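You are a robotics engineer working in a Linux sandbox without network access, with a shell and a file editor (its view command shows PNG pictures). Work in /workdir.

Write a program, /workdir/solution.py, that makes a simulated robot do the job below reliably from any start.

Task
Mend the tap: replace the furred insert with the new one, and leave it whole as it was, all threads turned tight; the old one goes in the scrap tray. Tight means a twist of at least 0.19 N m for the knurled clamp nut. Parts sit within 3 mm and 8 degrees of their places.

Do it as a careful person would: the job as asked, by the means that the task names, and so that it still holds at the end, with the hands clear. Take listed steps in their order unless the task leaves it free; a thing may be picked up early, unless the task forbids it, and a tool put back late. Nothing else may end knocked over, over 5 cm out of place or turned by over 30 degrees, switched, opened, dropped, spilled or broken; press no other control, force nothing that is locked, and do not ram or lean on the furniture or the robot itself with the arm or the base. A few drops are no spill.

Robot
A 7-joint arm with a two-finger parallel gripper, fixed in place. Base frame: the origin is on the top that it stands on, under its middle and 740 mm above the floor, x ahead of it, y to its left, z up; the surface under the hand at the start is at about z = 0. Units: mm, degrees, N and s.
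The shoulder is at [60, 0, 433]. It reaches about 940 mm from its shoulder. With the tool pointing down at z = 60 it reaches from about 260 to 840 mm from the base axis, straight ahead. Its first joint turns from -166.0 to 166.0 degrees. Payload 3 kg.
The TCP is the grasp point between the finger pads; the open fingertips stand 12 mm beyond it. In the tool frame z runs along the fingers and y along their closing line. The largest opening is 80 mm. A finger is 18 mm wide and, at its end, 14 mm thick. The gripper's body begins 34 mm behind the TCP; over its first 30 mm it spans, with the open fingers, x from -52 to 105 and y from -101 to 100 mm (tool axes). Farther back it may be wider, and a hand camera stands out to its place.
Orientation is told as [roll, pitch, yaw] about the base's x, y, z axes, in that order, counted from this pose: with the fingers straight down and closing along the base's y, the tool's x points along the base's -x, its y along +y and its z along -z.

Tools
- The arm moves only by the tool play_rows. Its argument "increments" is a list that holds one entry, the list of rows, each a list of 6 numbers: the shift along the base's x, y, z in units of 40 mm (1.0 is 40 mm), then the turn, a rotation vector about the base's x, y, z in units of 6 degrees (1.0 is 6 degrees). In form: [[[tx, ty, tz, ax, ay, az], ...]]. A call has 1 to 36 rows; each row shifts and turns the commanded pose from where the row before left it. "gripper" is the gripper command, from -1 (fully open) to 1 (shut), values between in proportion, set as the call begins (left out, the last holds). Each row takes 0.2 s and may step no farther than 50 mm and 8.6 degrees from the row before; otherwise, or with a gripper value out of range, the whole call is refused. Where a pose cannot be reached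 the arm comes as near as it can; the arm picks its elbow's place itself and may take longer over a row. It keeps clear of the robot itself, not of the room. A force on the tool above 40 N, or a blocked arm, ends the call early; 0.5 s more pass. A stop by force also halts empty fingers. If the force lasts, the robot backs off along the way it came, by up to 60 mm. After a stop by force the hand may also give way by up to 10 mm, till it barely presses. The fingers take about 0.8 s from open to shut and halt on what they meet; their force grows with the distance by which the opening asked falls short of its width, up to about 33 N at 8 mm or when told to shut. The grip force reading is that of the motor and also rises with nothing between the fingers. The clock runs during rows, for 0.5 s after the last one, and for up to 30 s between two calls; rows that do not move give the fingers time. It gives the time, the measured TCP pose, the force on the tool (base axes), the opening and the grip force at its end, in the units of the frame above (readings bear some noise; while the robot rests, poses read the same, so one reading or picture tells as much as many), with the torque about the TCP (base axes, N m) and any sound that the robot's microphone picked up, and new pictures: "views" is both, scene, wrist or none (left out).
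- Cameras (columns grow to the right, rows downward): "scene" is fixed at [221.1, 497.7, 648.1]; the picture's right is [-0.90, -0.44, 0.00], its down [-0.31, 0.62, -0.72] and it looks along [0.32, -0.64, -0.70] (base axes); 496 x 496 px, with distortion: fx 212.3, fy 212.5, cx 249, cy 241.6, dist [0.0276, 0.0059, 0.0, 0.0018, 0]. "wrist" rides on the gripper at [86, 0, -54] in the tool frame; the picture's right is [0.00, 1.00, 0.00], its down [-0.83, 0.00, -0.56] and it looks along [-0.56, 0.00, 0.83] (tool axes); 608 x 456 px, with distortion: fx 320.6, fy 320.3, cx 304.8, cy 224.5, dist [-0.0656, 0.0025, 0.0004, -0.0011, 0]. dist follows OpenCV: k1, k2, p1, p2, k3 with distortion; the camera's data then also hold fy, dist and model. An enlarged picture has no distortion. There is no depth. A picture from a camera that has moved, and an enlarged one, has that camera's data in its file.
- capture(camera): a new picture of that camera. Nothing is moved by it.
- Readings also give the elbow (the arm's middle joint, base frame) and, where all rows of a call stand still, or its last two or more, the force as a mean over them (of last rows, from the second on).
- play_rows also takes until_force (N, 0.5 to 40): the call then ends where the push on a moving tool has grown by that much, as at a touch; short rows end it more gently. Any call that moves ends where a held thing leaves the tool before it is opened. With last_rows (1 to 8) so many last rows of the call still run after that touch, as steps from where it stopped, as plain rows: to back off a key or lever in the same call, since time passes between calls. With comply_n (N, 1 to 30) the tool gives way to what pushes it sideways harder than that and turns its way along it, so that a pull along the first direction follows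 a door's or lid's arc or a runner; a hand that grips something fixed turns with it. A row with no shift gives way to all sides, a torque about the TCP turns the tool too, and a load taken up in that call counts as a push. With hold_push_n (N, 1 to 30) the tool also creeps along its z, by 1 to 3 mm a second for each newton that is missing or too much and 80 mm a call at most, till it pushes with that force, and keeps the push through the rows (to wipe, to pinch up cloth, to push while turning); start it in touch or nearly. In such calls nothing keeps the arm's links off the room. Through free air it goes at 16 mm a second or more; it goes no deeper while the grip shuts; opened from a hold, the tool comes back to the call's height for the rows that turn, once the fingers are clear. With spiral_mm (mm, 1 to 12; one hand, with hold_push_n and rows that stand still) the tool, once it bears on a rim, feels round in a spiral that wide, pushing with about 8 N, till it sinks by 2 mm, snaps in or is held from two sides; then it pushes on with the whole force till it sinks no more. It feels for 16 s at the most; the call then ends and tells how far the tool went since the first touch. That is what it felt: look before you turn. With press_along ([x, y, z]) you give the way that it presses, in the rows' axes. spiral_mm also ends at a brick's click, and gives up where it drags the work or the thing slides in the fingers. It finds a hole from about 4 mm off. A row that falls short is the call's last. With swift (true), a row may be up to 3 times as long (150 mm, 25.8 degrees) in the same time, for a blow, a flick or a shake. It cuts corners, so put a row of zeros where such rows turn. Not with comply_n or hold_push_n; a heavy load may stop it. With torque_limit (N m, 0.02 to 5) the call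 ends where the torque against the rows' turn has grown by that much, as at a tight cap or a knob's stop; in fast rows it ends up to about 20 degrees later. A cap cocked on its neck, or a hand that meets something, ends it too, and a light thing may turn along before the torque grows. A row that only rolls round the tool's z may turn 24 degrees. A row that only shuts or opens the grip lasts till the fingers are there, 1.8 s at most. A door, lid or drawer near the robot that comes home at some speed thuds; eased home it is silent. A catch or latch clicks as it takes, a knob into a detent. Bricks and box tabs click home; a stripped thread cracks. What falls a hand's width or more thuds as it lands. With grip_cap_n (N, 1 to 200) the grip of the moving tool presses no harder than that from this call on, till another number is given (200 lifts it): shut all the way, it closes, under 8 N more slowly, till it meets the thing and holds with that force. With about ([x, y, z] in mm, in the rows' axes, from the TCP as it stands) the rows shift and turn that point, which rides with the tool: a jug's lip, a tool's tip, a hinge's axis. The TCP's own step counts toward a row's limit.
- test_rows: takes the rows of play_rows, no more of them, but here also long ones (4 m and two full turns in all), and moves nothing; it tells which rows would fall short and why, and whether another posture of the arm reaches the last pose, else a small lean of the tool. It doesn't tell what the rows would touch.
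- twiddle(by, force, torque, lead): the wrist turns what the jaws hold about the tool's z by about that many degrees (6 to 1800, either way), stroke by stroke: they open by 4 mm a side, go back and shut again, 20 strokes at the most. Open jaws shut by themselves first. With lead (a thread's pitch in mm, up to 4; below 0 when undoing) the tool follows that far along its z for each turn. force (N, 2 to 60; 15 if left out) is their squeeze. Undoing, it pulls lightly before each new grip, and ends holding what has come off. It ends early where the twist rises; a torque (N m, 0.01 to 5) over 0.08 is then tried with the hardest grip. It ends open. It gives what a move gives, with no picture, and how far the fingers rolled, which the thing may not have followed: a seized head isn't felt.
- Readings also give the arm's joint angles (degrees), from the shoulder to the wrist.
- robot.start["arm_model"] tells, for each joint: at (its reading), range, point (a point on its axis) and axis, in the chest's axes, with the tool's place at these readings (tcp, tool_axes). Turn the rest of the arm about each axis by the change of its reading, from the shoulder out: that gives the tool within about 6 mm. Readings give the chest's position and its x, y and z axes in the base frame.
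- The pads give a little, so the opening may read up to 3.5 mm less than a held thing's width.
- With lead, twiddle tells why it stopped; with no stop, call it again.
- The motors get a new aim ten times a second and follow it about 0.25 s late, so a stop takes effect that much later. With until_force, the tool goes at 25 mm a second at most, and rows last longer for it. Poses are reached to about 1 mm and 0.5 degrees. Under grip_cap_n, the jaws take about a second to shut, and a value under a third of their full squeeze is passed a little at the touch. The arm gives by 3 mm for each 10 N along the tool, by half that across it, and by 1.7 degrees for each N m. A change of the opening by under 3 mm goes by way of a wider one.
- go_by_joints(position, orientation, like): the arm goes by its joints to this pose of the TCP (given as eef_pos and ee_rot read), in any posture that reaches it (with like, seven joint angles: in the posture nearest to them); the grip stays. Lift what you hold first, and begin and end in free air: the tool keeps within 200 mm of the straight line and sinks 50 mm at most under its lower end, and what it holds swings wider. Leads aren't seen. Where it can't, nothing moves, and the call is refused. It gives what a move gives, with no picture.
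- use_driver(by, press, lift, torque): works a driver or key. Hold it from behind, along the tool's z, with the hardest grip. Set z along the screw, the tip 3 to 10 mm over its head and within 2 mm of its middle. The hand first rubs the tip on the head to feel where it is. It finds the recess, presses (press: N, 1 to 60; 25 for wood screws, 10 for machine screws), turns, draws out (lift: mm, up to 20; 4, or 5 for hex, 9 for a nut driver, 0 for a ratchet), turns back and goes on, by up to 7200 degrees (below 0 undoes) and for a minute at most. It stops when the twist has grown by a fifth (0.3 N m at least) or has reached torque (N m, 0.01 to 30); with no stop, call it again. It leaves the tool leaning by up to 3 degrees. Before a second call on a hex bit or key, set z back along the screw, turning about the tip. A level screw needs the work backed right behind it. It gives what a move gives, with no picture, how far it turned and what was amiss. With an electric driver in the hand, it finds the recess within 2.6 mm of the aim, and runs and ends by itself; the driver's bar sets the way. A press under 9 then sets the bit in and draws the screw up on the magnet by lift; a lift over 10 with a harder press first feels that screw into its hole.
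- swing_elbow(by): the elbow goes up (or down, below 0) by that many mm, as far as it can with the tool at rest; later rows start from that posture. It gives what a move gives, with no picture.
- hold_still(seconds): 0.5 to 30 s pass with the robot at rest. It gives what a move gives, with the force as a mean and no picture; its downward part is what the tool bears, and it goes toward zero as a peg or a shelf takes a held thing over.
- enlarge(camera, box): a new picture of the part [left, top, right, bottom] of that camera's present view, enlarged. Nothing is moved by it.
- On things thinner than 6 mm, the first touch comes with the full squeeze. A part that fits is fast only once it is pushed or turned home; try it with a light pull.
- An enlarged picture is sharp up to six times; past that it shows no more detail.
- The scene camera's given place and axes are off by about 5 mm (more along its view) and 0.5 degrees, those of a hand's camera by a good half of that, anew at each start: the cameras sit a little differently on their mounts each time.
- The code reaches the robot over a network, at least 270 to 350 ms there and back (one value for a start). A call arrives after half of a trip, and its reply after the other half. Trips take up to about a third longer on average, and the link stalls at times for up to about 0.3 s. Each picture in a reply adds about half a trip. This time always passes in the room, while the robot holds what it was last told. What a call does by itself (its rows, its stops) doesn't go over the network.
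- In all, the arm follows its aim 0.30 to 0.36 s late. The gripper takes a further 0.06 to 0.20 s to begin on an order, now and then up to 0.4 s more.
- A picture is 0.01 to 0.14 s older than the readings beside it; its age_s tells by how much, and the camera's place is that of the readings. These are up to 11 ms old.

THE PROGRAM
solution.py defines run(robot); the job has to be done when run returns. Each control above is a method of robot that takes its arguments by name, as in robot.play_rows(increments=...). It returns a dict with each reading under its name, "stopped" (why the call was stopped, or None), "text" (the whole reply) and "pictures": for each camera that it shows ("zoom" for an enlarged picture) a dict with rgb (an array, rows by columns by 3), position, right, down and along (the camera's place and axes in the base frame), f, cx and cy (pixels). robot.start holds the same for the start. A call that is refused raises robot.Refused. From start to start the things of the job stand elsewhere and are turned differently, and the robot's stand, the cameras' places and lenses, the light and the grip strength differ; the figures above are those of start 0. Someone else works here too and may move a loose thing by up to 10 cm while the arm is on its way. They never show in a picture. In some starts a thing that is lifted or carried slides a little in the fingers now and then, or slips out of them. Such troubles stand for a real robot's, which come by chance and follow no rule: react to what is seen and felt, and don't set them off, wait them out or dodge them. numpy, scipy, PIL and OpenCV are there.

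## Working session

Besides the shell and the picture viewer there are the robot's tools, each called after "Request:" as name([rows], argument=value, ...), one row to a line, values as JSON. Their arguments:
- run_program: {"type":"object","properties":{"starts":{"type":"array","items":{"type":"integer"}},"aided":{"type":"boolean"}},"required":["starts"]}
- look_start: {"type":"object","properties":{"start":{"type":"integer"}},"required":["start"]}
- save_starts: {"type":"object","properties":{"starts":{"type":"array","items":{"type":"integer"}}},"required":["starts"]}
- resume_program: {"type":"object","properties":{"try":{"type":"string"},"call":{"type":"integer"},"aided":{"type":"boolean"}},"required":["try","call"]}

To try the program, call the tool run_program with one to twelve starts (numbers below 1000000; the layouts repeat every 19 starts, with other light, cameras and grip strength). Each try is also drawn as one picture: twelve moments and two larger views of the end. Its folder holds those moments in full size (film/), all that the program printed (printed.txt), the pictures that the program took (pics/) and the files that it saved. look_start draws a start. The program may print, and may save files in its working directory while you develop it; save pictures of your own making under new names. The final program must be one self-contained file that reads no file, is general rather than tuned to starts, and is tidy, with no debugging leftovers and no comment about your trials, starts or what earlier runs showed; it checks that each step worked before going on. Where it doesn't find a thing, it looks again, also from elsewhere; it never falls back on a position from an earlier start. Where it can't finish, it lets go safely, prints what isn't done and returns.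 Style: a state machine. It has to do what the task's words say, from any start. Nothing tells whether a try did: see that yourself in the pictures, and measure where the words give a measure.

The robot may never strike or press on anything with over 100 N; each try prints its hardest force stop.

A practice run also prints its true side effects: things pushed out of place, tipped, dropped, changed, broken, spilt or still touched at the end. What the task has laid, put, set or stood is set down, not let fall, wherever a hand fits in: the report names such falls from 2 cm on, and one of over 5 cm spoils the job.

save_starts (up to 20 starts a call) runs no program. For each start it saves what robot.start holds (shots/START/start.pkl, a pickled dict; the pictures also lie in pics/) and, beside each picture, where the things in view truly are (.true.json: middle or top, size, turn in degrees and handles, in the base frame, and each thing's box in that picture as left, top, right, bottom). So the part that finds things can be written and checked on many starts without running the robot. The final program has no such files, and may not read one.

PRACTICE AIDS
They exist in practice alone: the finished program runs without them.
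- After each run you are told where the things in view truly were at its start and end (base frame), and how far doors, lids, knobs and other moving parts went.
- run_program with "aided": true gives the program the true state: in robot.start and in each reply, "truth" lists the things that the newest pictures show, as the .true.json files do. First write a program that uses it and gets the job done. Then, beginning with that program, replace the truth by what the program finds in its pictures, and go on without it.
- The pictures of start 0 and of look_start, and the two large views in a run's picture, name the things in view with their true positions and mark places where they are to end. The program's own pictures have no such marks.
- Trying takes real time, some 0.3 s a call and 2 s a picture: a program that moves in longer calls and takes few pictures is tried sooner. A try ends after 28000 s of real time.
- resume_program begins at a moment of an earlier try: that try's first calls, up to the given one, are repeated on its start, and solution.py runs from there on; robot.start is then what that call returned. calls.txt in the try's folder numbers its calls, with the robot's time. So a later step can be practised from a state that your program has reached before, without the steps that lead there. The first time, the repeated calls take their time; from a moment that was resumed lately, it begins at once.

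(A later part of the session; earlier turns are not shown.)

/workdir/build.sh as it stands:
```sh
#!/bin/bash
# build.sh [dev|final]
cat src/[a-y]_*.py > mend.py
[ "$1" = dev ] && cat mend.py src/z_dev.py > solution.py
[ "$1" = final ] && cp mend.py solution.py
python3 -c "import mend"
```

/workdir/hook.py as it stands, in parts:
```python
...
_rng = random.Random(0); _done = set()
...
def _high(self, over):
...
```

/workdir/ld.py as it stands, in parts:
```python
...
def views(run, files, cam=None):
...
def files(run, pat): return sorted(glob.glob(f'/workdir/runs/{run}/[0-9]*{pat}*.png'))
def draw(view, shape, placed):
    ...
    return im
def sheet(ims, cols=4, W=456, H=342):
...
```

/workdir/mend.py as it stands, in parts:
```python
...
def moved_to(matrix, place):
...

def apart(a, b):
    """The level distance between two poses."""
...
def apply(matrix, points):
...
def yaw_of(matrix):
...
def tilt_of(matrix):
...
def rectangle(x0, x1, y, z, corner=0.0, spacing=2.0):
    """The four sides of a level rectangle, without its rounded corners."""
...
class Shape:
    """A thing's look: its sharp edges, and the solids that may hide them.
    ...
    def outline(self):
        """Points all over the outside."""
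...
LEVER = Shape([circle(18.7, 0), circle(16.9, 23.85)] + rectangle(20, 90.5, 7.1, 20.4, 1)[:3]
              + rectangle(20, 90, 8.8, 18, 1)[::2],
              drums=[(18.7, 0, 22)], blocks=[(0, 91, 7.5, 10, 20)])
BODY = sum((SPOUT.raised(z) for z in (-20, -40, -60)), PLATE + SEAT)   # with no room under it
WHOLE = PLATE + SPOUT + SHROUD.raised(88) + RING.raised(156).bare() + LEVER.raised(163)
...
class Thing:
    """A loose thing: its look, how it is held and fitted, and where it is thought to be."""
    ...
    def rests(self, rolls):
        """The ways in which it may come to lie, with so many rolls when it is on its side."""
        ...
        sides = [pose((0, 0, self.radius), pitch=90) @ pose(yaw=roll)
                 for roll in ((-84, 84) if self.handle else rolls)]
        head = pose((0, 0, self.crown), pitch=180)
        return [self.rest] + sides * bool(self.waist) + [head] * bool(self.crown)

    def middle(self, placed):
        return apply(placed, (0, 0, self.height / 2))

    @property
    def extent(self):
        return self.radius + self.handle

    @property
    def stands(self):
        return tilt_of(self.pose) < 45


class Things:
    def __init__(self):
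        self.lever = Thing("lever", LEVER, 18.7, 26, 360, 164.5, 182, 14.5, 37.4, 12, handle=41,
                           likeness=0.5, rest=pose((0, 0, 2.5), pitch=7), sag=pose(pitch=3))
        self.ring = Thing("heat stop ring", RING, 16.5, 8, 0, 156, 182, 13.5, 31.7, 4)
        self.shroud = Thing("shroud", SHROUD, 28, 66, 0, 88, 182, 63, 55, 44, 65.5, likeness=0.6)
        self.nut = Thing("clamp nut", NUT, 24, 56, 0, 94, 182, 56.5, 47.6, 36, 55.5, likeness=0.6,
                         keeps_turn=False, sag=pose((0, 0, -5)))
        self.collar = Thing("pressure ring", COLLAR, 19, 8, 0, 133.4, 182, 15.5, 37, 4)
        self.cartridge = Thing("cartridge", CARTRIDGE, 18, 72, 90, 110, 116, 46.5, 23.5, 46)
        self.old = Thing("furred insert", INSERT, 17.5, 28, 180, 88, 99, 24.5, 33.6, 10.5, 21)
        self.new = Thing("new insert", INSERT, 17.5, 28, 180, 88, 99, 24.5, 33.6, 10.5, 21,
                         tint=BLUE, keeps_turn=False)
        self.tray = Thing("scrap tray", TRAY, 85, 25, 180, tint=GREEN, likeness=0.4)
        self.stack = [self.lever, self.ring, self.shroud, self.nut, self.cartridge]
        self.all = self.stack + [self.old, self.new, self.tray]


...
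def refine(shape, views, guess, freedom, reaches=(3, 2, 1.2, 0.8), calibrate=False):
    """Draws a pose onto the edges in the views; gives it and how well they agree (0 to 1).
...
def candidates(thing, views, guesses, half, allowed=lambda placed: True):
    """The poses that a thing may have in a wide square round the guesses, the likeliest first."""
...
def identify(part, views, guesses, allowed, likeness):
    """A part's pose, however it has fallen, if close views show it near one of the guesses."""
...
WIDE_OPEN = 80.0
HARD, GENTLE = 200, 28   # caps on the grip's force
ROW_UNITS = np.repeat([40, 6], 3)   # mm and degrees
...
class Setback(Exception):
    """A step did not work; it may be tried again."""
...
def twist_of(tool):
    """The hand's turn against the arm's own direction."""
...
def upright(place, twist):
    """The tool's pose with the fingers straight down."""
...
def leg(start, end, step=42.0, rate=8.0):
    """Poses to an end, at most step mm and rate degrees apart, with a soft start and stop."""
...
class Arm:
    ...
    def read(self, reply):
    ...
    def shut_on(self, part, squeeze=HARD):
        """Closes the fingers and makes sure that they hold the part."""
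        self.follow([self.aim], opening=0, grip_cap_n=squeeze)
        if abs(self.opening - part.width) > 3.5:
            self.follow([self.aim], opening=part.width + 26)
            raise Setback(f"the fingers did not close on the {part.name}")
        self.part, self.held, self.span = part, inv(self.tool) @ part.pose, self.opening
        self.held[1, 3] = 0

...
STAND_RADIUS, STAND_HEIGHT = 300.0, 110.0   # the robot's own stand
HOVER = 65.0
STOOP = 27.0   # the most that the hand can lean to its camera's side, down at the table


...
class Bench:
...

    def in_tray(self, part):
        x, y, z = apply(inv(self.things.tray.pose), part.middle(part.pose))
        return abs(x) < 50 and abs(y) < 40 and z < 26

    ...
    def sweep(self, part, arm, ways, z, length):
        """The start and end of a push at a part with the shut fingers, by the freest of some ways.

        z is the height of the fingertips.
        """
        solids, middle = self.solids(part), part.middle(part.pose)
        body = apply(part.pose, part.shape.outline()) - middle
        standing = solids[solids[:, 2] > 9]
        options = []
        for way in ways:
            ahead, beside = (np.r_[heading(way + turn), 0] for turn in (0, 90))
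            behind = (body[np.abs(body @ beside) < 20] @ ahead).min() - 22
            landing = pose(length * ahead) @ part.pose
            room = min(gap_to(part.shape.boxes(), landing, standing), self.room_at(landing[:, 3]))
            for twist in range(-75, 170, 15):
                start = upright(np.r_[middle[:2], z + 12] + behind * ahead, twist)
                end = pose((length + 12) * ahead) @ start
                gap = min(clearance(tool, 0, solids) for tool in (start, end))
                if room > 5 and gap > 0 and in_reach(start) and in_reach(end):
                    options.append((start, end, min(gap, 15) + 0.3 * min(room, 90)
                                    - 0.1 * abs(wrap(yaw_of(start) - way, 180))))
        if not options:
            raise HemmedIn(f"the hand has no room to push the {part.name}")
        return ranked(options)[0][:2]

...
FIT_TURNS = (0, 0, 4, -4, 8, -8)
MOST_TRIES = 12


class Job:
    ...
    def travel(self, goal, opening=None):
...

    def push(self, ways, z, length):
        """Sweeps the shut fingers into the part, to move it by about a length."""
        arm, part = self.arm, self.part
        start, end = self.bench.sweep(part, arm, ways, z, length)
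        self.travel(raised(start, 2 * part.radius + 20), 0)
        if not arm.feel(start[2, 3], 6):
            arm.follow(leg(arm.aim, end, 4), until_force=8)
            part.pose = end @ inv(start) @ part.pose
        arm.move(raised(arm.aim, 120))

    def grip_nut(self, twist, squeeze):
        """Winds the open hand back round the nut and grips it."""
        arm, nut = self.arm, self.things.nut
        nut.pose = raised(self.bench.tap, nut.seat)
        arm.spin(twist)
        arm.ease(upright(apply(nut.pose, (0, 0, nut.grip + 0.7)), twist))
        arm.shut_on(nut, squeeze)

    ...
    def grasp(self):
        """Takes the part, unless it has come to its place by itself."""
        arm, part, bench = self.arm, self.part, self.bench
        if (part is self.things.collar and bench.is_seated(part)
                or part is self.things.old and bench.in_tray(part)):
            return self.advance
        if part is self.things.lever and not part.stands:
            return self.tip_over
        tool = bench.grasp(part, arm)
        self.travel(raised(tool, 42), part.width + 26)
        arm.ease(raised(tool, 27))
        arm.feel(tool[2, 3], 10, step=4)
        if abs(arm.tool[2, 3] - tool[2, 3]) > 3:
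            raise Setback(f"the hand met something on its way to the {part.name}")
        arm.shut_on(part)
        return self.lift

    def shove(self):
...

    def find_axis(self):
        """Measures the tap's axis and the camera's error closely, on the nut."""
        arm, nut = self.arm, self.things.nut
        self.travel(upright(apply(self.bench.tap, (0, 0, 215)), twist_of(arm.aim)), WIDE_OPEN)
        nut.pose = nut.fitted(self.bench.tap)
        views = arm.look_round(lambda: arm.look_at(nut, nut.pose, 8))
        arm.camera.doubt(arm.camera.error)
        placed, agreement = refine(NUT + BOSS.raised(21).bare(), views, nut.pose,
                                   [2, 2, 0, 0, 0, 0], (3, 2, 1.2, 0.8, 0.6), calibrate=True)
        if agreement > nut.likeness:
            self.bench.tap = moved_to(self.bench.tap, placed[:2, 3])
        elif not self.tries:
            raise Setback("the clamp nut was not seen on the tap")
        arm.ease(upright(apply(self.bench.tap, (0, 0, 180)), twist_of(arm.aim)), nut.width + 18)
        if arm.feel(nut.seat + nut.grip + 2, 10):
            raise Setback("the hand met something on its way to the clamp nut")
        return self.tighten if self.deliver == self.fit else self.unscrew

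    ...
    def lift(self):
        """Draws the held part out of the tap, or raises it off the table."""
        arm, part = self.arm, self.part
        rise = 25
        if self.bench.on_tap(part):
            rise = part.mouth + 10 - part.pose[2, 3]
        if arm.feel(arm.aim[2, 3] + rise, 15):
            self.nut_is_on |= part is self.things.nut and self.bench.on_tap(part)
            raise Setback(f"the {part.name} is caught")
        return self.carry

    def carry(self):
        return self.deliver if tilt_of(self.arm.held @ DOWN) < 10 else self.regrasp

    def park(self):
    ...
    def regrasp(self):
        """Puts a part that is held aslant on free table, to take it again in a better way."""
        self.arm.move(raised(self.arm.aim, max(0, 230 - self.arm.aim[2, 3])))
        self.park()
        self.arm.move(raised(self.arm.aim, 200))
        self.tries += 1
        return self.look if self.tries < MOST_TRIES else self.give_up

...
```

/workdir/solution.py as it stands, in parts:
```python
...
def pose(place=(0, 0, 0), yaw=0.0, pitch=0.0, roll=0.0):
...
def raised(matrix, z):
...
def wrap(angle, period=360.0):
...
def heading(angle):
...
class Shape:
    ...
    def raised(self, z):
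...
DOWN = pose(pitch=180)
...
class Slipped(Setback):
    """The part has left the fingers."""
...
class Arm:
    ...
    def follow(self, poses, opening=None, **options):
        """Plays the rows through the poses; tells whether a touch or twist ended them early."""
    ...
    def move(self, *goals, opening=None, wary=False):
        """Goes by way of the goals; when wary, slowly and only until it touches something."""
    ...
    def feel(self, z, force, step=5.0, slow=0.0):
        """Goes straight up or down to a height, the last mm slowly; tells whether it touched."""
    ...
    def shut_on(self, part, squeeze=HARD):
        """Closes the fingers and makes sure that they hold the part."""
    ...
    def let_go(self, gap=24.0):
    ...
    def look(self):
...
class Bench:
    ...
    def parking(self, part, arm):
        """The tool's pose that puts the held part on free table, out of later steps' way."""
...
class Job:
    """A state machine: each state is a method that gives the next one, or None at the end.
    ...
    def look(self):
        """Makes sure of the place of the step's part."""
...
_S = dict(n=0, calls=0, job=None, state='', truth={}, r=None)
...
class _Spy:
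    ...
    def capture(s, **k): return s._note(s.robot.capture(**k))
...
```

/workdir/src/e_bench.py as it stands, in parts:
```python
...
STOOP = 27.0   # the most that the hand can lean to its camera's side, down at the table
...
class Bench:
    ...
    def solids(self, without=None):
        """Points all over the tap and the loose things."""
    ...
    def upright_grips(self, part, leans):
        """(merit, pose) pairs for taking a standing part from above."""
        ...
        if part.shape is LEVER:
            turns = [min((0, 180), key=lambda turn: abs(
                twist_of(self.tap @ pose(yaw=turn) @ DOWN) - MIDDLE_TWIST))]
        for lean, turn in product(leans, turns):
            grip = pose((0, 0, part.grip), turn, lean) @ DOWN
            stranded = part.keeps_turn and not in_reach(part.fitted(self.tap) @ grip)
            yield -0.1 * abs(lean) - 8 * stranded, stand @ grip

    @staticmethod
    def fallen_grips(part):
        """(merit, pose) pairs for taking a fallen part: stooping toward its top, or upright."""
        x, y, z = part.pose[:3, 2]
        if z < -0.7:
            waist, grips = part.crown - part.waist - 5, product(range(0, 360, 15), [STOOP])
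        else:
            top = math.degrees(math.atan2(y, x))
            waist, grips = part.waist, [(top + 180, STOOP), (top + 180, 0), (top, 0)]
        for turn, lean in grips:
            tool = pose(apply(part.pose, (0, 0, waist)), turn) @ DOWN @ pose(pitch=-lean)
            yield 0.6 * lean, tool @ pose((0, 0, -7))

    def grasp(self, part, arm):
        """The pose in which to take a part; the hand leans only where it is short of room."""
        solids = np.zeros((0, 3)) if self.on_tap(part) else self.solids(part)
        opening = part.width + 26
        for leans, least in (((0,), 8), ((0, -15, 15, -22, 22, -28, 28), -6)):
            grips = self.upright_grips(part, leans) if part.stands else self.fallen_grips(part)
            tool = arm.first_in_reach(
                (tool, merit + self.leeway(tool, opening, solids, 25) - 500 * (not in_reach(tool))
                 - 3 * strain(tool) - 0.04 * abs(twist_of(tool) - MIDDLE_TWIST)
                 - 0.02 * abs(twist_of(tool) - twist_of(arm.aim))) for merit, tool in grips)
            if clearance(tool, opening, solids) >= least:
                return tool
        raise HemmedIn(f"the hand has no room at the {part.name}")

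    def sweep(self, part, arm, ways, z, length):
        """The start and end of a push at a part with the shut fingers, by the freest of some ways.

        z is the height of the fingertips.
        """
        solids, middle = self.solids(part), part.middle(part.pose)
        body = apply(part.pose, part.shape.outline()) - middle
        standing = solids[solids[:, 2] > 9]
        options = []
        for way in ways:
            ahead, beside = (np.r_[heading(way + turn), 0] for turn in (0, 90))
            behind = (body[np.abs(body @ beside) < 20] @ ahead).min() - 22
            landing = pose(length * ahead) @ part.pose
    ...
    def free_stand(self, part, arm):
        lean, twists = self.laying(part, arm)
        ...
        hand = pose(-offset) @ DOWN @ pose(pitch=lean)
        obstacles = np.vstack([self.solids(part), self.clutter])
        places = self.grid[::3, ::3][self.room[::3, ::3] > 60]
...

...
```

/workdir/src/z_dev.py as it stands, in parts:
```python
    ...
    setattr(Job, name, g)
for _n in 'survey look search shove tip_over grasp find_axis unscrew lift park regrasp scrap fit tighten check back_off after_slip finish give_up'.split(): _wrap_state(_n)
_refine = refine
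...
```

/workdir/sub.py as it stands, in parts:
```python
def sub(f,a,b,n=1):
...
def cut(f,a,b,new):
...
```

View /workdir/pics/m.png

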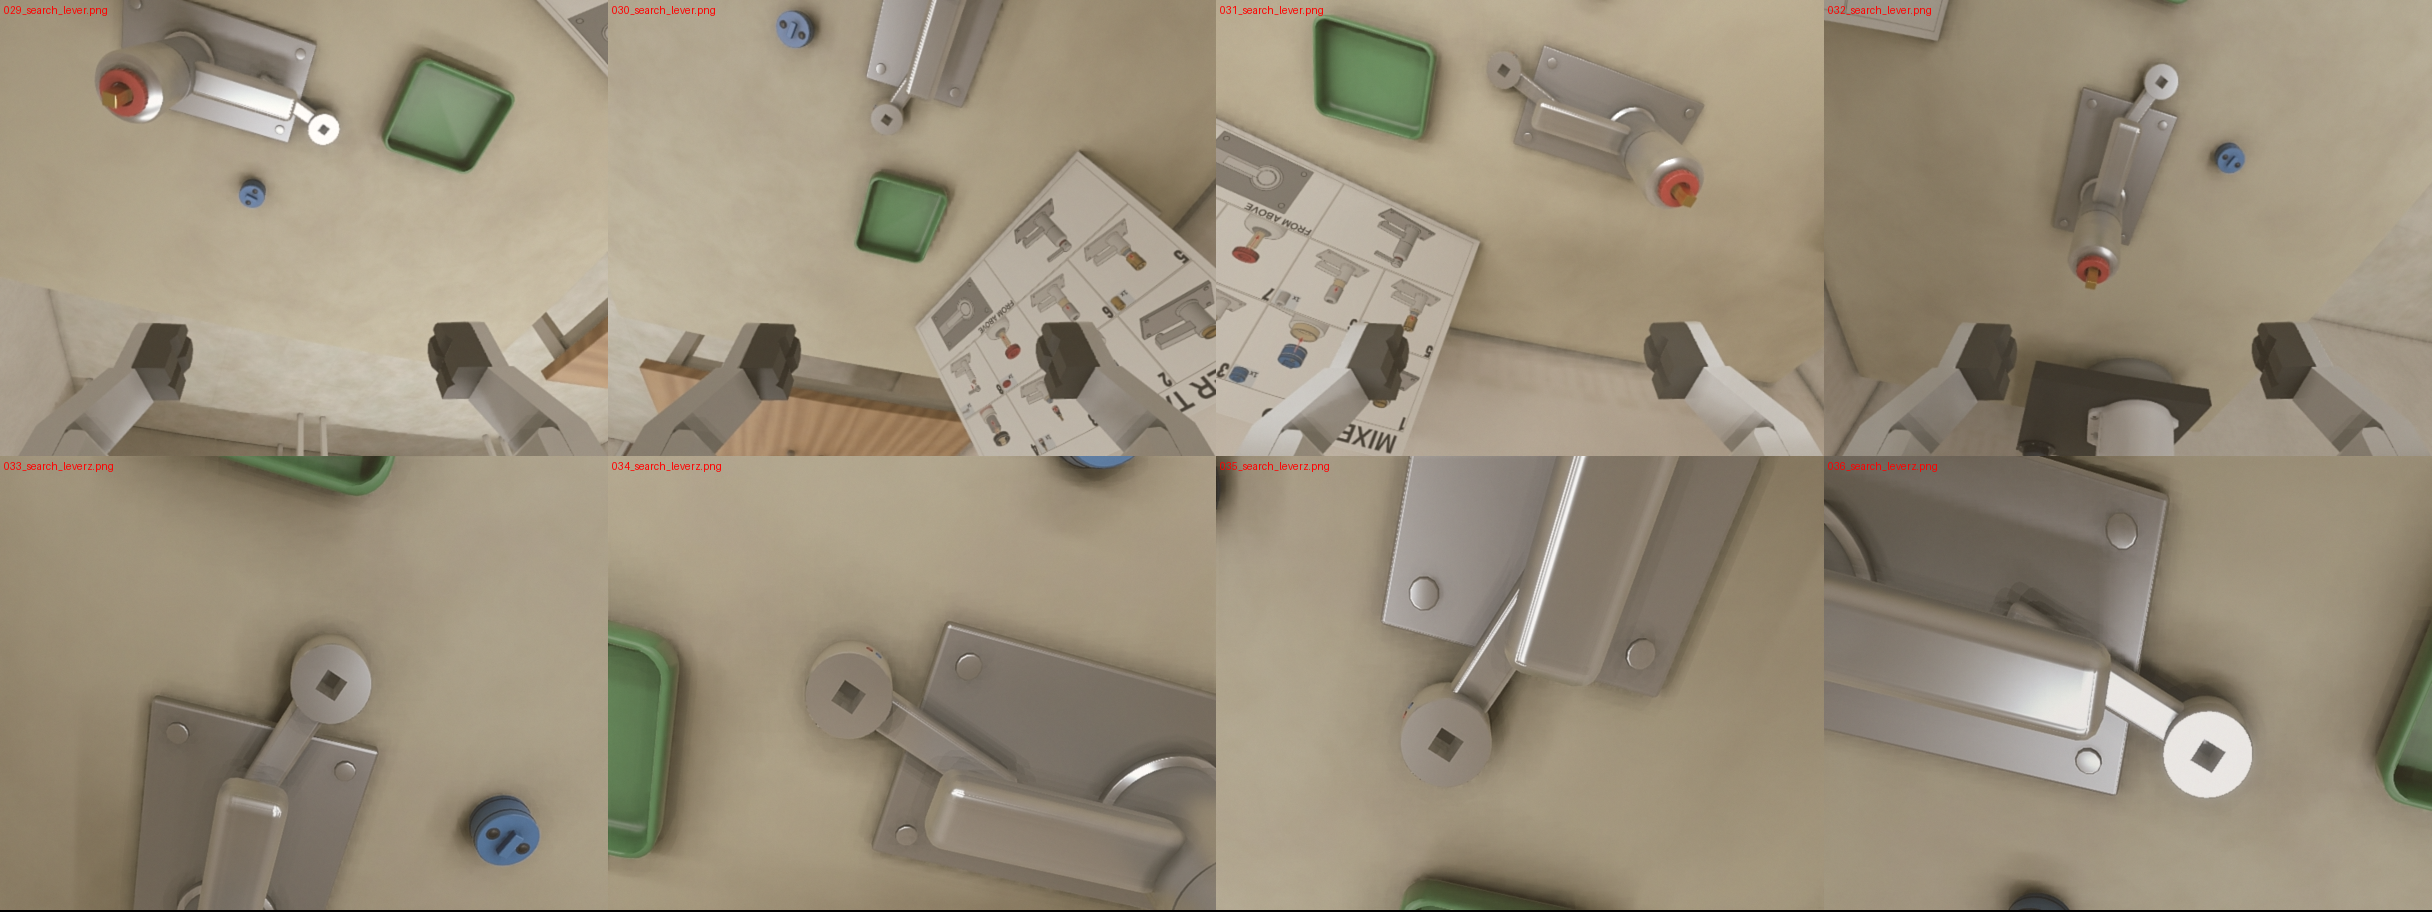

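```bash
cd /workdir; cp -r src src_v4; cat > exp2.py <<'E'

class _Shim:
    def __init__(s, robot):
        s.r = robot; s.Refused = robot.Refused
        s.start = dict(robot.start); s.start['pictures'] = robot.capture(camera='wrist')['pictures']
    def __getattr__(s, k): return getattr(s.r, k)
def run(robot):
    spy = _Spy(_Shim(robot)); job = _S['job'] = Job(spy); arm = job.arm; lever = job.things.lever
    def tr(tag):
        arm.look(); t = _S['truth'].get('tap lever'); print(tag, np.round(arm.tool[:3,3],1), 'w', arm.opening, t and {k: t[k] for k in t if k in ('centre','yaw','tilt','size')})
    lever.pose = pose((652.5,155.3,24), 161, roll=180)
    tool = pose((652.5,155.3,20), 161-180) @ DOWN
    arm.move(raised(arm.aim, 60), raised(tool, 300), raised(tool, 60), opening=64); tr('over')
    arm.feel(20, 8); arm.shut_on(lever); arm.feel(40, 10); tr('held')
    arm.move(pose(60*heading(-19)) @ arm.aim); arm.move(raised(arm.aim, 100))
    for k in range(2): print('weight', robot.hold_still(seconds=3)['contact_force'])
    goal = pose((620,-120,20), 0) @ DOWN
    arm.move(raised(goal, 100)); arm.feel(10, 4, slow=18); arm.let_go(); arm.move(raised(arm.aim, 100)); tr('laid')
    print('empty', robot.hold_still(seconds=3)['contact_force'])
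    grip = pose((620-72,-120,14), 0) @ DOWN
    arm.move(raised(grip, 60), opening=45); arm.feel(14, 6)
    arm.follow([arm.aim]*3, opening=0, grip_cap_n=2); tr('pinched')
    for z in (30, 50, 70, 90, 120):
        arm.feel(z, 10); tr('up')
E
./build.sh dev; cat exp2.py >> solution.py
```

```text
(no output)
```

Request:
resume_program(try="038_start90", call=41, aided=true)

```text
start 90: the program ran to its end; ended at 153 s after 31 calls; force stops 0; side effects: none; picture: runs/039_start90/film.png
truly, at the start (base frame, mm): new insert middle [587.0, 35.0, 14.0], turned 165.0 degrees; tap shroud middle [480.0, 178.0, 121.0], turned 0.0 degrees; tap lever middle [517.0, 178.0, 176.0], turned 0.0 degrees; scrap tray top [790.0, 208.0, 4.0], turned 0.0 degrees
truly, at the end (base frame, mm): new insert middle [587.0, 35.0, 14.0], turned 165.0 degrees; tap lever middle [663.0, -130.0, 11.0], turned -15.0 degrees; scrap tray top [790.0, 208.0, 4.0], turned 0.0 degrees; scrap tray middle [790.0, 208.0, 13.0], turned 0.0 degrees
over [651.9 156.6  78.7] w 64.0 {'centre': [688.0, 131.0, 11.0], 'size': [111.0, 38.0, 26.0], 'yaw': -29.0, 'tilt': 7}
held [652.1 155.5  40.2] w 37.4 {'centre': [690.0, 132.0, 29.0], 'size': [111.0, 38.0, 26.0], 'yaw': -34.0, 'tilt': 7}
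weight [0.2, 0.5, -1.5]
weight [0.6, 0.4, -0.3]
laid [ 619.2 -119.5  122.7] w 61.0 {'centre': [663.0, -130.0, 11.0], 'size': [111.0, 38.0, 26.0], 'yaw': -15.0, 'tilt': 7}
empty [-0.1, -0.3, 0.4]
pinched [ 547.7 -120.1   14.4] w 0.0 {'centre': [663.0, -130.0, 11.0], 'size': [111.0, 38.0, 26.0], 'yaw': -15.0, 'tilt': 7}
up [ 547.7 -120.3   29.6] w 0.0 {'centre': [663.0, -130.0, 11.0], 'size': [111.0, 38.0, 26.0], 'yaw': -15.0, 'tilt': 7}
up [ 548.1 -120.2   49.9] w 0.0 {'centre': [663.0, -130.0, 11.0], 'size': [111.0, 38.0, 26.0], 'yaw': -15.0, 'tilt': 7}
up [ 547.5 -119.7   70. ] w 0.0 {'centre': [663.0, -130.0, 11.0], 'size': [111.0, 38.0, 26.0], 'yaw': -15.0, 'tilt': 7}
up [ 547.2 -120.    90. ] w 0.0 {'centre': [663.0, -130.0, 11.0], 'size': [111.0, 38.0, 26.0], 'yaw': -15.0, 'tilt': 7}
up [ 547.1 -119.1  120. ] w 0.0 {'centre': [663.0, -130.0, 11.0], 'size': [111.0, 38.0, 26.0], 'yaw': -15.0, 'tilt': 7}
```

```bash
cd /workdir; cat > exp2.py <<'E'

class _Shim:
    def __init__(s, robot):
        s.r = robot; s.Refused = robot.Refused
        s.start = dict(robot.start); s.start['pictures'] = robot.capture(camera='wrist')['pictures']
    def __getattr__(s, k): return getattr(s.r, k)
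def run(robot):
    spy = _Spy(_Shim(robot)); job = _S['job'] = Job(spy); arm = job.arm; lever = job.things.lever
    def tr(tag):
        arm.look(); t = _S['truth'].get('tap lever'); print(tag, np.round(arm.tool[:3,3],1), 'w', arm.opening, t and {k: t[k] for k in t if k in ('centre','yaw','tilt')}); return t
    arm.move(raised(arm.aim, 60), pose((600,100,300), 0) @ DOWN)
    t = tr('start'); hub = np.array(t['centre'][:2]) - 37*heading(t['yaw'])
    lever.pose = pose((*hub, 2.5), t['yaw'])
    tool = pose((*hub,17), wrap(t['yaw'], 180)) @ DOWN
    arm.move(raised(tool, 280), raised(tool, 60), opening=64)
    arm.feel(17, 8); arm.shut_on(lever); arm.feel(40, 10)
    arm.move(pose(60*heading(-19)) @ arm.aim); arm.move(raised(arm.aim, 100))
    goal = pose((560,-150,17), 0) @ DOWN
    arm.move(raised(goal, 100)); arm.feel(7, 4, slow=18); arm.let_go(); arm.move(raised(arm.aim, 100))
    for cap, side in ((2, -1), (4, 1), (1, -1), (3, 1)):
        t = tr('laid')
        grip = pose((*(np.array(t['centre'][:2]) + 33*heading(t['yaw'])), 14), wrap(t['yaw'], 180)) @ DOWN
        arm.move(raised(grip, 60), opening=45); arm.feel(14, 6)
        arm.follow([arm.aim]*3, opening=0, grip_cap_n=cap); tr('pinched %d' % cap)
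        arm.feel(60, 10); tr('up'); arm.feel(130, 10); tr('up')
        arm.follow([arm.aim]*3, opening=0, grip_cap_n=200); tr('hard')
        lean = pose(-40*heading(t['yaw'])) @ arm.aim @ pose(pitch=45 * side)
        arm.move(lean); tr('leant'); arm.feel(50, 4, step=3); tr('touch')
        arm.let_go(30); arm.move(arm.aim @ pose((0,0,-40))); arm.move(pose((*arm.aim[:2,3], 170), 0) @ DOWN)
    tr('end')
E
./build.sh dev; cat exp2.py >> solution.py
```

```text
(no output)
```

Request:
resume_program(try="038_start90", call=41, aided=true)

```text
start 90: the program ran to its end; ended at 264 s after 86 calls; force stops 0; side effects: none; picture: runs/040_start90/film.png
truly, at the start (base frame, mm): new insert middle [587.0, 35.0, 14.0], turned 165.0 degrees; tap shroud middle [480.0, 178.0, 121.0], turned 0.0 degrees; tap lever middle [517.0, 178.0, 176.0], turned 0.0 degrees; scrap tray top [790.0, 208.0, 4.0], turned 0.0 degrees
truly, at the end (base frame, mm): new insert middle [587.0, 35.0, 14.0], turned 165.0 degrees; tap lever middle [386.0, -169.0, 11.0], turned 171.0 degrees; scrap tray top [790.0, 208.0, 4.0], turned 0.0 degrees
 -149.9  130.8] w 18.1 {'centre': [618.0, -149.0, 90.0], 'yaw': -1.0, 'tilt': 59}
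hard [ 630.7 -149.8  131.3] w 17.6 {'centre': [618.0, -149.0, 91.0], 'yaw': -1.0, 'tilt': 59}
leant [ 591.  -149.3  130.9] w 17.6 {'centre': [611.0, -149.0, 93.0], 'yaw': 179.0, 'tilt': 105}
touch [ 591.2 -148.9   93.5] w 17.6 {'centre': [611.0, -149.0, 56.0], 'yaw': 179.0, 'tilt': 105}
laid [ 562.8 -149.5  170. ] w 47.8 {'centre': [550.0, -152.0, 11.0], 'yaw': -169.0, 'tilt': 176}
pinched 4 [ 517.9 -157.8   14.3] w 17.8 {'centre': [549.0, -152.0, 11.0], 'yaw': -169.0, 'tilt': 176}
up [ 517.5 -158.2   60.1] w 18.0 {'centre': [545.0, -153.0, 37.0], 'yaw': -169.0, 'tilt': 149}
up [ 517.  -157.9  131. ] w 18.0 {'centre': [531.0, -155.0, 92.0], 'yaw': -169.0, 'tilt': 119}
hard [ 516.8 -158.   130.3] w 17.7 {'centre': [530.0, -156.0, 91.0], 'yaw': -169.0, 'tilt': 119}
leant [ 556.8 -150.4  130.9] w 17.7 {'centre': [539.0, -154.0, 93.0], 'yaw': 11.0, 'tilt': 74}
touch [ 556.9 -150.6   94.3] w 17.7 {'centre': [540.0, -154.0, 57.0], 'yaw': 11.0, 'tilt': 74}
laid [ 584.1 -145.4  170.6] w 48.0 {'centre': [453.0, -176.0, 11.0], 'yaw': -163.0, 'tilt': 176}
pinched 1 [ 421.7 -184.9   14.1] w 18.0 {'centre': [453.0, -176.0, 11.0], 'yaw': -163.0, 'tilt': 176}
up [ 421.3 -185.1   60.6] w 18.2 {'centre': [449.0, -177.0, 37.0], 'yaw': -163.0, 'tilt': 150}
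up [ 421.5 -184.7  130.5] w 18.2 {'centre': [430.0, -182.0, 86.0], 'yaw': -164.0, 'tilt': 112}
hard [ 421.7 -184.5  131.3] w 17.8 {'centre': [430.0, -182.0, 87.0], 'yaw': -164.0, 'tilt': 111}
leant [ 459.6 -173.6  130.9] w 17.8 {'centre': [495.0, -162.0, 105.0], 'yaw': -163.0, 'tilt': 156}
touch [ 459.9 -173.7   57.9] w 17.8 {'centre': [496.0, -163.0, 32.0], 'yaw': -163.0, 'tilt': 156}
laid [ 432.  -181.5  169.7] w 47.9 {'centre': [482.0, -164.0, 11.0], 'yaw': -169.0, 'tilt': 176}
pinched 3 [ 450.2 -169.    13.9] w 17.8 {'centre': [482.0, -163.0, 11.0], 'yaw': -170.0, 'tilt': 176}
up [ 450.3 -169.2   60.4] w 17.8 {'centre': [478.0, -164.0, 37.0], 'yaw': -169.0, 'tilt': 150}
up [ 449.4 -169.4  130.1] w 18.0 {'centre': [462.0, -167.0, 91.0], 'yaw': -169.0, 'tilt': 117}
hard [ 449.2 -169.4  130.8] w 17.7 {'centre': [461.0, -167.0, 91.0], 'yaw': -169.0, 'tilt': 117}
leant [ 489.1 -161.2  130.9] w 17.7 {'centre': [470.0, -165.0, 93.0], 'yaw': 11.0, 'tilt': 72}
touch [ 489.1 -161.4   94. ] w 17.7 {'centre': [470.0, -165.0, 57.0], 'yaw': 11.0, 'tilt': 72}
end [ 517.  -156.4  169.1] w 47.8 {'centre': [386.0, -169.0, 11.0], 'yaw': 171.0, 'tilt': 176}
```

```bash
cd /workdir; cat sub.py; cat > /tmp/e1.py <<'E'
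from sub import *
sub(T, '''              + rectangle(20, 90, 8.8, 18, 1)[::2],
              drums=[(18.7, 0, 22)], blocks=[(0, 91, 7.5, 10, 20)])
''', '''              + rectangle(20, 90, 8.8, 18, 1)[::2] + rectangle(20, 90, 7.5, 9.8, 1)[::2]
              + rectangle(-5.5, 5.5, 5.5, 0),
              drums=[(18.7, 0, 22)], blocks=[(0, 91, 7.5, 10, 20)])
HANDLE_END = (70, 0, 15)
''')
sub(T, '''    @property
    def extent(self):''', '''    def is_held_by(self, opening):
        """Whether fingers that have shut to an opening can be holding it."""
        return opening > 6 if self.handle and not self.stands else abs(opening - self.width) < 3.5

    @property
    def extent(self):''')
sub(T, '''        self.lever = Thing("lever", LEVER, 18.7, 26, 360, 164.5, 182, 14.5, 37.4, 12, handle=41,
''', '''        self.lever = Thing("lever", LEVER, 18.7, 26, 360, 164.5, 182, 14.5, 37.4, 12, 25, handle=41,
''')
sub(A, 'HARD, GENTLE = 200, 28   #', 'HARD, GENTLE, LIGHT = 200, 28, 2   #')
sub(A, 'if abs(self.opening - part.width) > 3.5:', 'if not part.is_held_by(self.opening):')
sub(B, '''    def grasp(self, part, arm):''', '''    @staticmethod
    def lever_grips(part):
        """(merit, pose) pairs for taking the fallen lever: by its handle's end, else by its hub."""
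        for (merit, spot), turn in product(((15, HANDLE_END), (0, (0, 0, part.waist))), (0, 180)):
            x, y, z = apply(part.pose, spot)
            yield merit, pose((x, y, max(z + 7, 14)), yaw_of(part.pose) + turn) @ DOWN

    def grasp(self, part, arm):''')
sub(B, '''            grips = self.upright_grips(part, leans) if part.stands else self.fallen_grips(part)
''', '''            fallen = self.lever_grips if part.handle else self.fallen_grips
            grips = self.upright_grips(part, leans) if part.stands else fallen(part)
''')
cut(B, '''    @staticmethod
    def laying(part, arm):''', '''        obstacles = np.vstack([self.solids(part), self.clutter])''', '''    @staticmethod
    def laying(part, arm):
        """The hand's lean for putting the held part down, and the twists to try with it.

        The hand cannot lean far enough to stand a fallen part quite upright, so the part is let go
        on the edge of its foot and rocks the rest of the way. One that was taken upright across
        its side, or on its head, is laid so that the hand can stoop toward its top next time.
        """
        twists = sorted(range(-30, 151, 30), key=lambda twist: abs(twist - twist_of(arm.aim)))
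        if part.handle and abs(arm.held[2, 0]) > 0.7:
            hand = moved_to(pose(pitch=-52) @ inv(arm.held), (0, 0, 0))
            return pose(yaw=-yaw_of(hand @ DOWN)) @ hand, twists
        x, _, z = (arm.held @ inv(part.rest))[:3, 2]
        slant = math.degrees(math.atan2(x, -z))
        if part.handle and tilt_of(arm.held @ DOWN) > 45:
            lean = 0
        elif abs(slant) > 75:
            lean = slant - 102 if slant > 120 else 0
            twists = (140, 115, 90, 20, -20) if slant > 0 else (-40, -65, -15, 160)
        else:
            sway = 0.55 * math.degrees(math.atan2(2 * part.radius, part.height))
            lean = min(slant, 90 - STOOP - sway)
            if lean > 12:
                twists.sort(key=lambda twist: abs(twist - 10))
        return DOWN @ pose(pitch=lean), twists

    def free_stand(self, part, arm):
        hand, twists = self.laying(part, arm)
        lying = hand @ arm.held
        offset = np.r_[part.middle(lying)[:2], apply(lying, part.shape.outline())[:, 2].min()]
        hand = pose(-offset) @ hand
''')
cut(J, '''    def push(self, ways, z, length):''', '''    def grip_nut(self, twist, squeeze):''', '')
sub(J, '''        if part is self.things.lever and not part.stands:
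            return self.tip_over
''', '')
cut(J, '''        arm.shut_on(part)
        return self.lift
''', '''    def find_axis(self):''', '''        by_handle = part.handle and apart(tool, part.pose) > part.handle
        arm.shut_on(part, LIGHT if by_handle else HARD)
        return self.dangle if by_handle else self.lift

    def shove(self):
        """Pushes a part with the shut fingers to where the hand has room to take it."""
        arm, part = self.arm, self.part
        start, end = self.bench.sweep(part, arm)
        self.travel(raised(start, 2 * part.radius + 20), 0)
        if not arm.feel(start[2, 3], 6):
            arm.follow(leg(arm.aim, end, 4), until_force=8)
            part.pose = end @ inv(start) @ part.pose
        arm.move(raised(arm.aim, 120))
        return self.search

    def dangle(self):
        """Lets the fallen lever swing in a light pinch until it hangs along the fingers."""
        arm = self.arm
        side = np.sign(arm.held[0, 3])
        pivot = pose(apply(arm.held, HANDLE_END))
        caught = arm.feel(150, 10)
        if not caught:
            arm.move(raised(arm.aim, 160), raised(arm.aim, 160) @ pose(pitch=-side * SWING_LAG))
        arm.follow([arm.aim] * 2, opening=0, grip_cap_n=HARD)
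        arm.held = pivot @ pose(pitch=-side * 90) @ inv(pivot) @ arm.held
        return self.regrasp

''')
E
python3 - < /tmp/e1.py; grep -n "def cut" -A8 sub.py | head -20; grep -n "def sweep" -A26 src/e_bench.py | head -5
```

```text
def sub(f,a,b,n=1):
    s=open(f).read(); assert s.count(a)>=1,(f,a); open(f,'w').write(s.replace(a,b,n))
def cut(f,a,b,new):
    s=open(f).read(); i=s.index(a); j=s.index(b,i) if b else len(s); open(f,'w').write(s[:i]+new+s[j:])
V,A,B,J,G,T,D=['/workdir/src/'+x+'.py' for x in ('c_vision','d_arm','e_bench','f_job','a_geometry','b_things','z_dev')]
3:def cut(f,a,b,new):
4-    s=open(f).read(); i=s.index(a); j=s.index(b,i) if b else len(s); open(f,'w').write(s[:i]+new+s[j:])
5-V,A,B,J,G,T,D=['/workdir/src/'+x+'.py' for x in ('c_vision','d_arm','e_bench','f_job','a_geometry','b_things','z_dev')]
170:    def sweep(self, part, arm, ways, z, length):
171-        """The start and end of a push at a part with the shut fingers, by the freest of some ways.
172-
173-        z is the height of the fingertips.
174-        """
```

```bash
cd /workdir; cat > /tmp/e2.py <<'E'
from sub import *
cut(J, '''        caught = arm.feel(150, 10)''', '''        arm.follow([arm.aim] * 2, opening=0, grip_cap_n=HARD)''', '''        if arm.feel(150, 10):
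            arm.let_go()
            raise Setback("the lever is caught")
        high = raised(arm.aim, 160)
        arm.move(high, high @ pose(pitch=side * SWING_LAG))
''')
sub(J, '''MOST_TRIES = 12
''', '''SWING_LAG = 28   # how far short of plumb the pinched lever hangs
MOST_TRIES = 12
''')
cut(B, '''    def sweep(self, part, arm, ways, z, length):''', '''        standing = solids[solids[:, 2] > 9]''', '''    def sweep(self, part):
        """The start and end of a push at a part; one that could roll goes only along its axis."""
        solids, middle = self.solids(part), part.middle(part.pose)
        body = apply(part.pose, part.shape.outline()) - middle
        z = max(middle[2] + body[:, 2].max() - 26, part.pose[2, 3] * part.stands + 15)
        ways = range(0, 360, 15)
        if abs(part.pose[2, 2]) < 0.7 and not part.handle:
            ways = math.degrees(math.atan2(part.pose[1, 2], part.pose[0, 2])) + np.array([0, 180])
''')
sub(B, 'landing = pose(length * ahead) @ part.pose', 'landing = pose(SHOVE * ahead) @ part.pose')
sub(B, 'start = upright(np.r_[middle[:2], z + 12] + behind * ahead, twist)', 'start = upright(np.r_[middle[:2], z] + behind * ahead, twist)')
sub(B, 'end = pose((length + 12) * ahead) @ start', 'end = pose((SHOVE + 12) * ahead) @ start')
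sub(B, 'HOVER = 65.0\n', 'HOVER = 65.0\nSHOVE = 60.0\n')
sub(J, 'self.bench.sweep(part, arm)', 'self.bench.sweep(part)')
sub(J, '''            raise Setback(f"the {part.name} is caught")
        return self.carry
''', '''            raise Setback(f"the {part.name} is caught")
        if part.handle and self.bench.is_under_spout(part):
            arm.move(pose(-90 * heading(yaw_of(part.pose))) @ arm.aim, wary=True)
        return self.carry
''')
sub(B, '''    def in_tray(self, part):''', '''    def is_under_spout(self, part):
        x, y, z = apply(inv(self.tap) @ part.pose, part.shape.outline()).T
        return np.any((20 < x) & (x < 132) & (np.abs(y) < 19) & (z < 60))

    def in_tray(self, part):''')
sub(J, '''        self.park()
        self.arm.move(raised(self.arm.aim, 200))
''', '''        self.park()
        drawn = self.arm.aim @ pose((0, 0, -35))
        self.arm.move(drawn, raised(drawn, 170))
''')
sub(D, 'shove tip_over grasp', 'shove dangle grasp')
E
python3 - < /tmp/e2.py; ./build.sh dev; cat > /tmp/t1.py <<'E'
from ld import *
import time
run='038_start90'; th=M.Things(); lever=th.lever
fs=files(run,'search')
for group in (fs[20:24], ):
    print([f[-22:] for f in group])
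    vs=views(run, group); t=time.time()
    guesses=[M.pose((652.3,155.5)) @ r for r in lever.rests(4)]
    ag=[]; R=M.refine
    def ref(*a,**k):
        o=R(*a,**k); ag.append((round(float(o[1]),2), round(M.tilt_of(o[0])))); return o
    M.refine=ref
    f=M.identify(lever, vs, guesses, lambda p: True, 0.3); M.refine=R
    print(sorted(ag)[::-1], f is not None and (f[:3,3], M.yaw_of(f), M.tilt_of(f)), time.time()-t)
    sheet([draw(v, lever.shape, f) for v in vs], 2, 760, 570)
vs=views(run, fs[16:20])
c=M.candidates(lever, vs, [M.pose((600,170)) @ r for r in lever.rests(1)], 330)
print([(p[:3,3].round(), round(M.yaw_of(p)), round(M.tilt_of(p))) for p in c[:6]])
E
python3 - < /tmp/t1.py
```

```text
['/033_search_leverz.png', '/034_search_leverz.png', '/035_search_leverz.png', '/036_search_leverz.png']
[(0.57, 176), (0.55, 180), (0.39, 7), (0.38, 5), (0.25, 180), (0.25, 172), (0.19, 90), (0.19, 90), (0.19, 7), (0.16, 90), (0.13, 90)] (array([649.77, 154.14,  25.  ]), 161.08129679821306, 180.0) 5.529512166976929
[(array([650., 154.,  25.]), 162, 180), (array([654., 155.,   2.]), 164, 7), (array([748., 174.,  19.]), 1, 90), (array([718., 251.,   2.]), -87, 7), (array([833., 179.,  19.]), -176, 90), (array([852., 277.,  25.]), -89, 180)]
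```

View /workdir/pics/m.png

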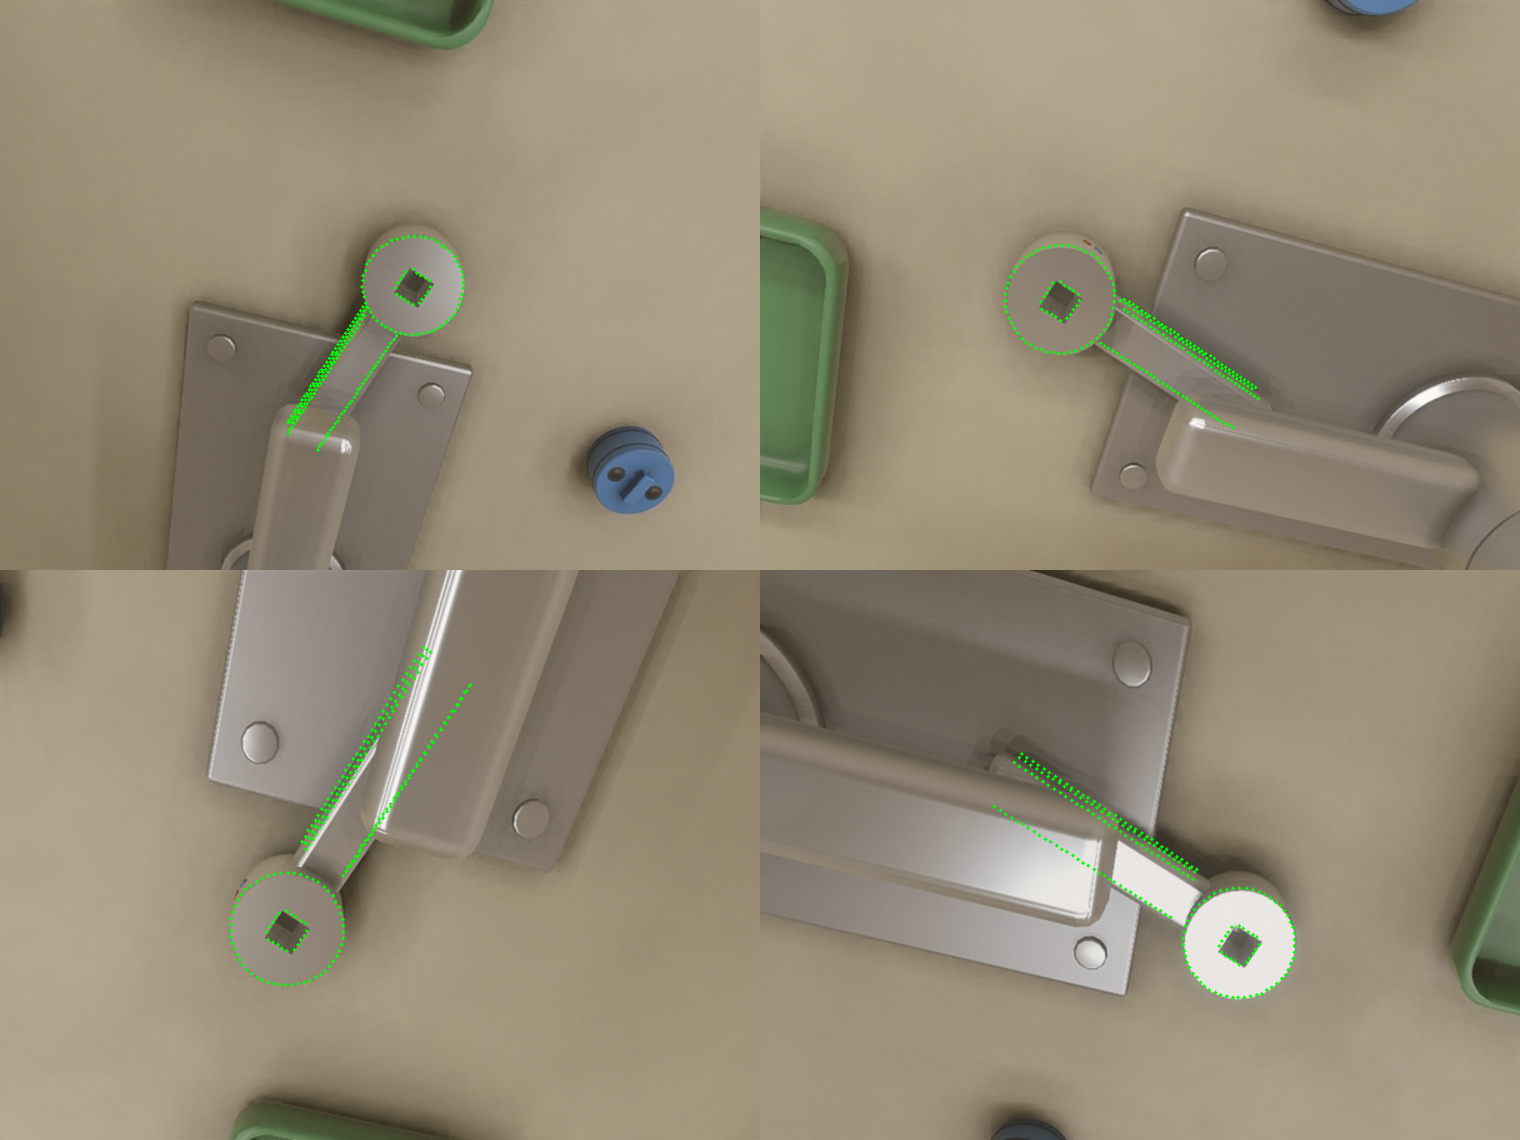

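```bash
cd /workdir; cat > /tmp/t2.py <<'E'
from ld import *
import re
th=M.Things(); new=M.LEVER
old=M.Shape(new.edges[:7], new.drums, new.blocks)
alt=M.Shape(new.edges[:7]+M.rectangle(20, 90, 6.8, 10, 1)[::2]+new.edges[9:], new.drums, new.blocks)
for s in (106,125,80,81,82,83,84,85,88,89):
    run=f'038_start{s}'; log=open(f'runs/{run}/log.txt').read()
    out=[]
    for name,g in re.findall(r'pic (\S+_leverz?)\n\s+locate\S* lever guess \([^)]*\) -> \(([^)]*)\)', log):
        x,y,z,yw,t=[float(v.lstrip('yt')) for v in g.split()]
        v=views(run,[f'runs/{run}/{name}.png']); P=M.pose((x,y,z),yw,t)
        out.append('/'.join('%.2f'%M.refine(sh,v,P,[2,2,0,0,0,5])[1] for sh in (old,new,alt)))
    print(s,*out)
vs=views('038_start90', files('038_start90','search')[20:24])
print([M.refine(sh,vs,M.pose((649.8,154.1,25),161,180+0,0)@M.pose(yaw=180),[2,2,3,0,0,5])[1] for sh in (old,new,alt)])
E
python3 - < /tmp/t2.py
```

```text
106 0.89/0.89/0.89 0.87/0.87/0.87 0.88/0.88/0.88 0.77/0.77/0.77 0.88/0.88/0.88
125 0.91/0.91/0.91 0.74/0.74/0.74 0.75/0.75/0.75 0.77/0.77/0.77 0.85/0.85/0.85
80 0.83/0.83/0.83 0.80/0.80/0.80 0.70/0.70/0.70 0.66/0.66/0.66 0.73/0.70/0.73
81 0.91/0.91/0.91 0.92/0.92/0.92 0.90/0.90/0.90 0.78/0.78/0.78 0.88/0.88/0.88
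82 0.73/0.73/0.73 0.69/0.73/0.69 0.65/0.68/0.65 0.56/0.56/0.56 0.67/0.67/0.67
83 0.79/0.79/0.79 0.76/0.76/0.76 0.73/0.73/0.73 0.69/0.69/0.69 0.65/0.65/0.65
84 0.79/0.79/0.79 0.80/0.80/0.80 0.66/0.66/0.66 0.72/0.72/0.72 0.72/0.72/0.72
85 0.70/0.74/0.70 0.79/0.71/0.79 0.83/0.71/0.83 0.77/0.80/0.77 0.89/0.82/0.89
88 0.67/0.69/0.67 0.74/0.71/0.74 0.69/0.62/0.69 0.76/0.76/0.76 0.80/0.78/0.80
89 0.78/0.78/0.78 0.85/0.85/0.85 0.82/0.82/0.82 0.72/0.72/0.72 0.64/0.64/0.64
[np.float64(0.6339622641509434), np.float64(0.5589569160997733), np.float64(0.5158730158730159)]
```

```bash
cd /workdir; python3 - <<'E'
from sub import *
sub(T, '''              + rectangle(20, 90, 8.8, 18, 1)[::2] + rectangle(20, 90, 7.5, 9.8, 1)[::2]
              + rectangle(-5.5, 5.5, 5.5, 0),
''', '''              + rectangle(20, 90, 8.8, 18, 1)[::2] + rectangle(-5.5, 5.5, 5.5, 0),
''')
E
cat > hook2.py <<'E'

_drops = [0]
def _roll(self):
    arm, part = self.arm, self.part
    _S['state'] = 'drop'
    tool = self.bench.parking(part, arm); self.bench.tried.pop()
    self.travel(raised(tool, 250))
    tipped = arm.aim @ pose(roll=_rng.choice((-1, 1)) * _rng.uniform(60, 80))
    with suppress(Setback): arm.move(tipped); arm.move(raised(tipped, -110))
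    arm.part = None
    with suppress(Setback): arm.follow([arm.aim] * 2, opening=80)
    arm.move(arm.aim @ pose((0, 0, -50))); arm.move(raised(arm.aim, 150)); arm.move(upright(arm.aim[:3, 3], twist_of(arm.aim)), opening=0)
    arm.part = part; print('DROP roll')
    raise Slipped('practice')
def _c2(self):
    if tilt_of(self.arm.held @ DOWN) >= 10: return self.regrasp
    _drops[0] += 1; self.tries = 0
    if _drops[0] > 3: self.park(); print('ALL RECOVERED'); return self.finish
    return (lambda: _roll(self)) if _drops[0] == 1 else (lambda: _high(self, False))
Job.carry = _c2
E
./build.sh dev; cat hook.py hook2.py >> solution.py
```

```text
(no output)
```

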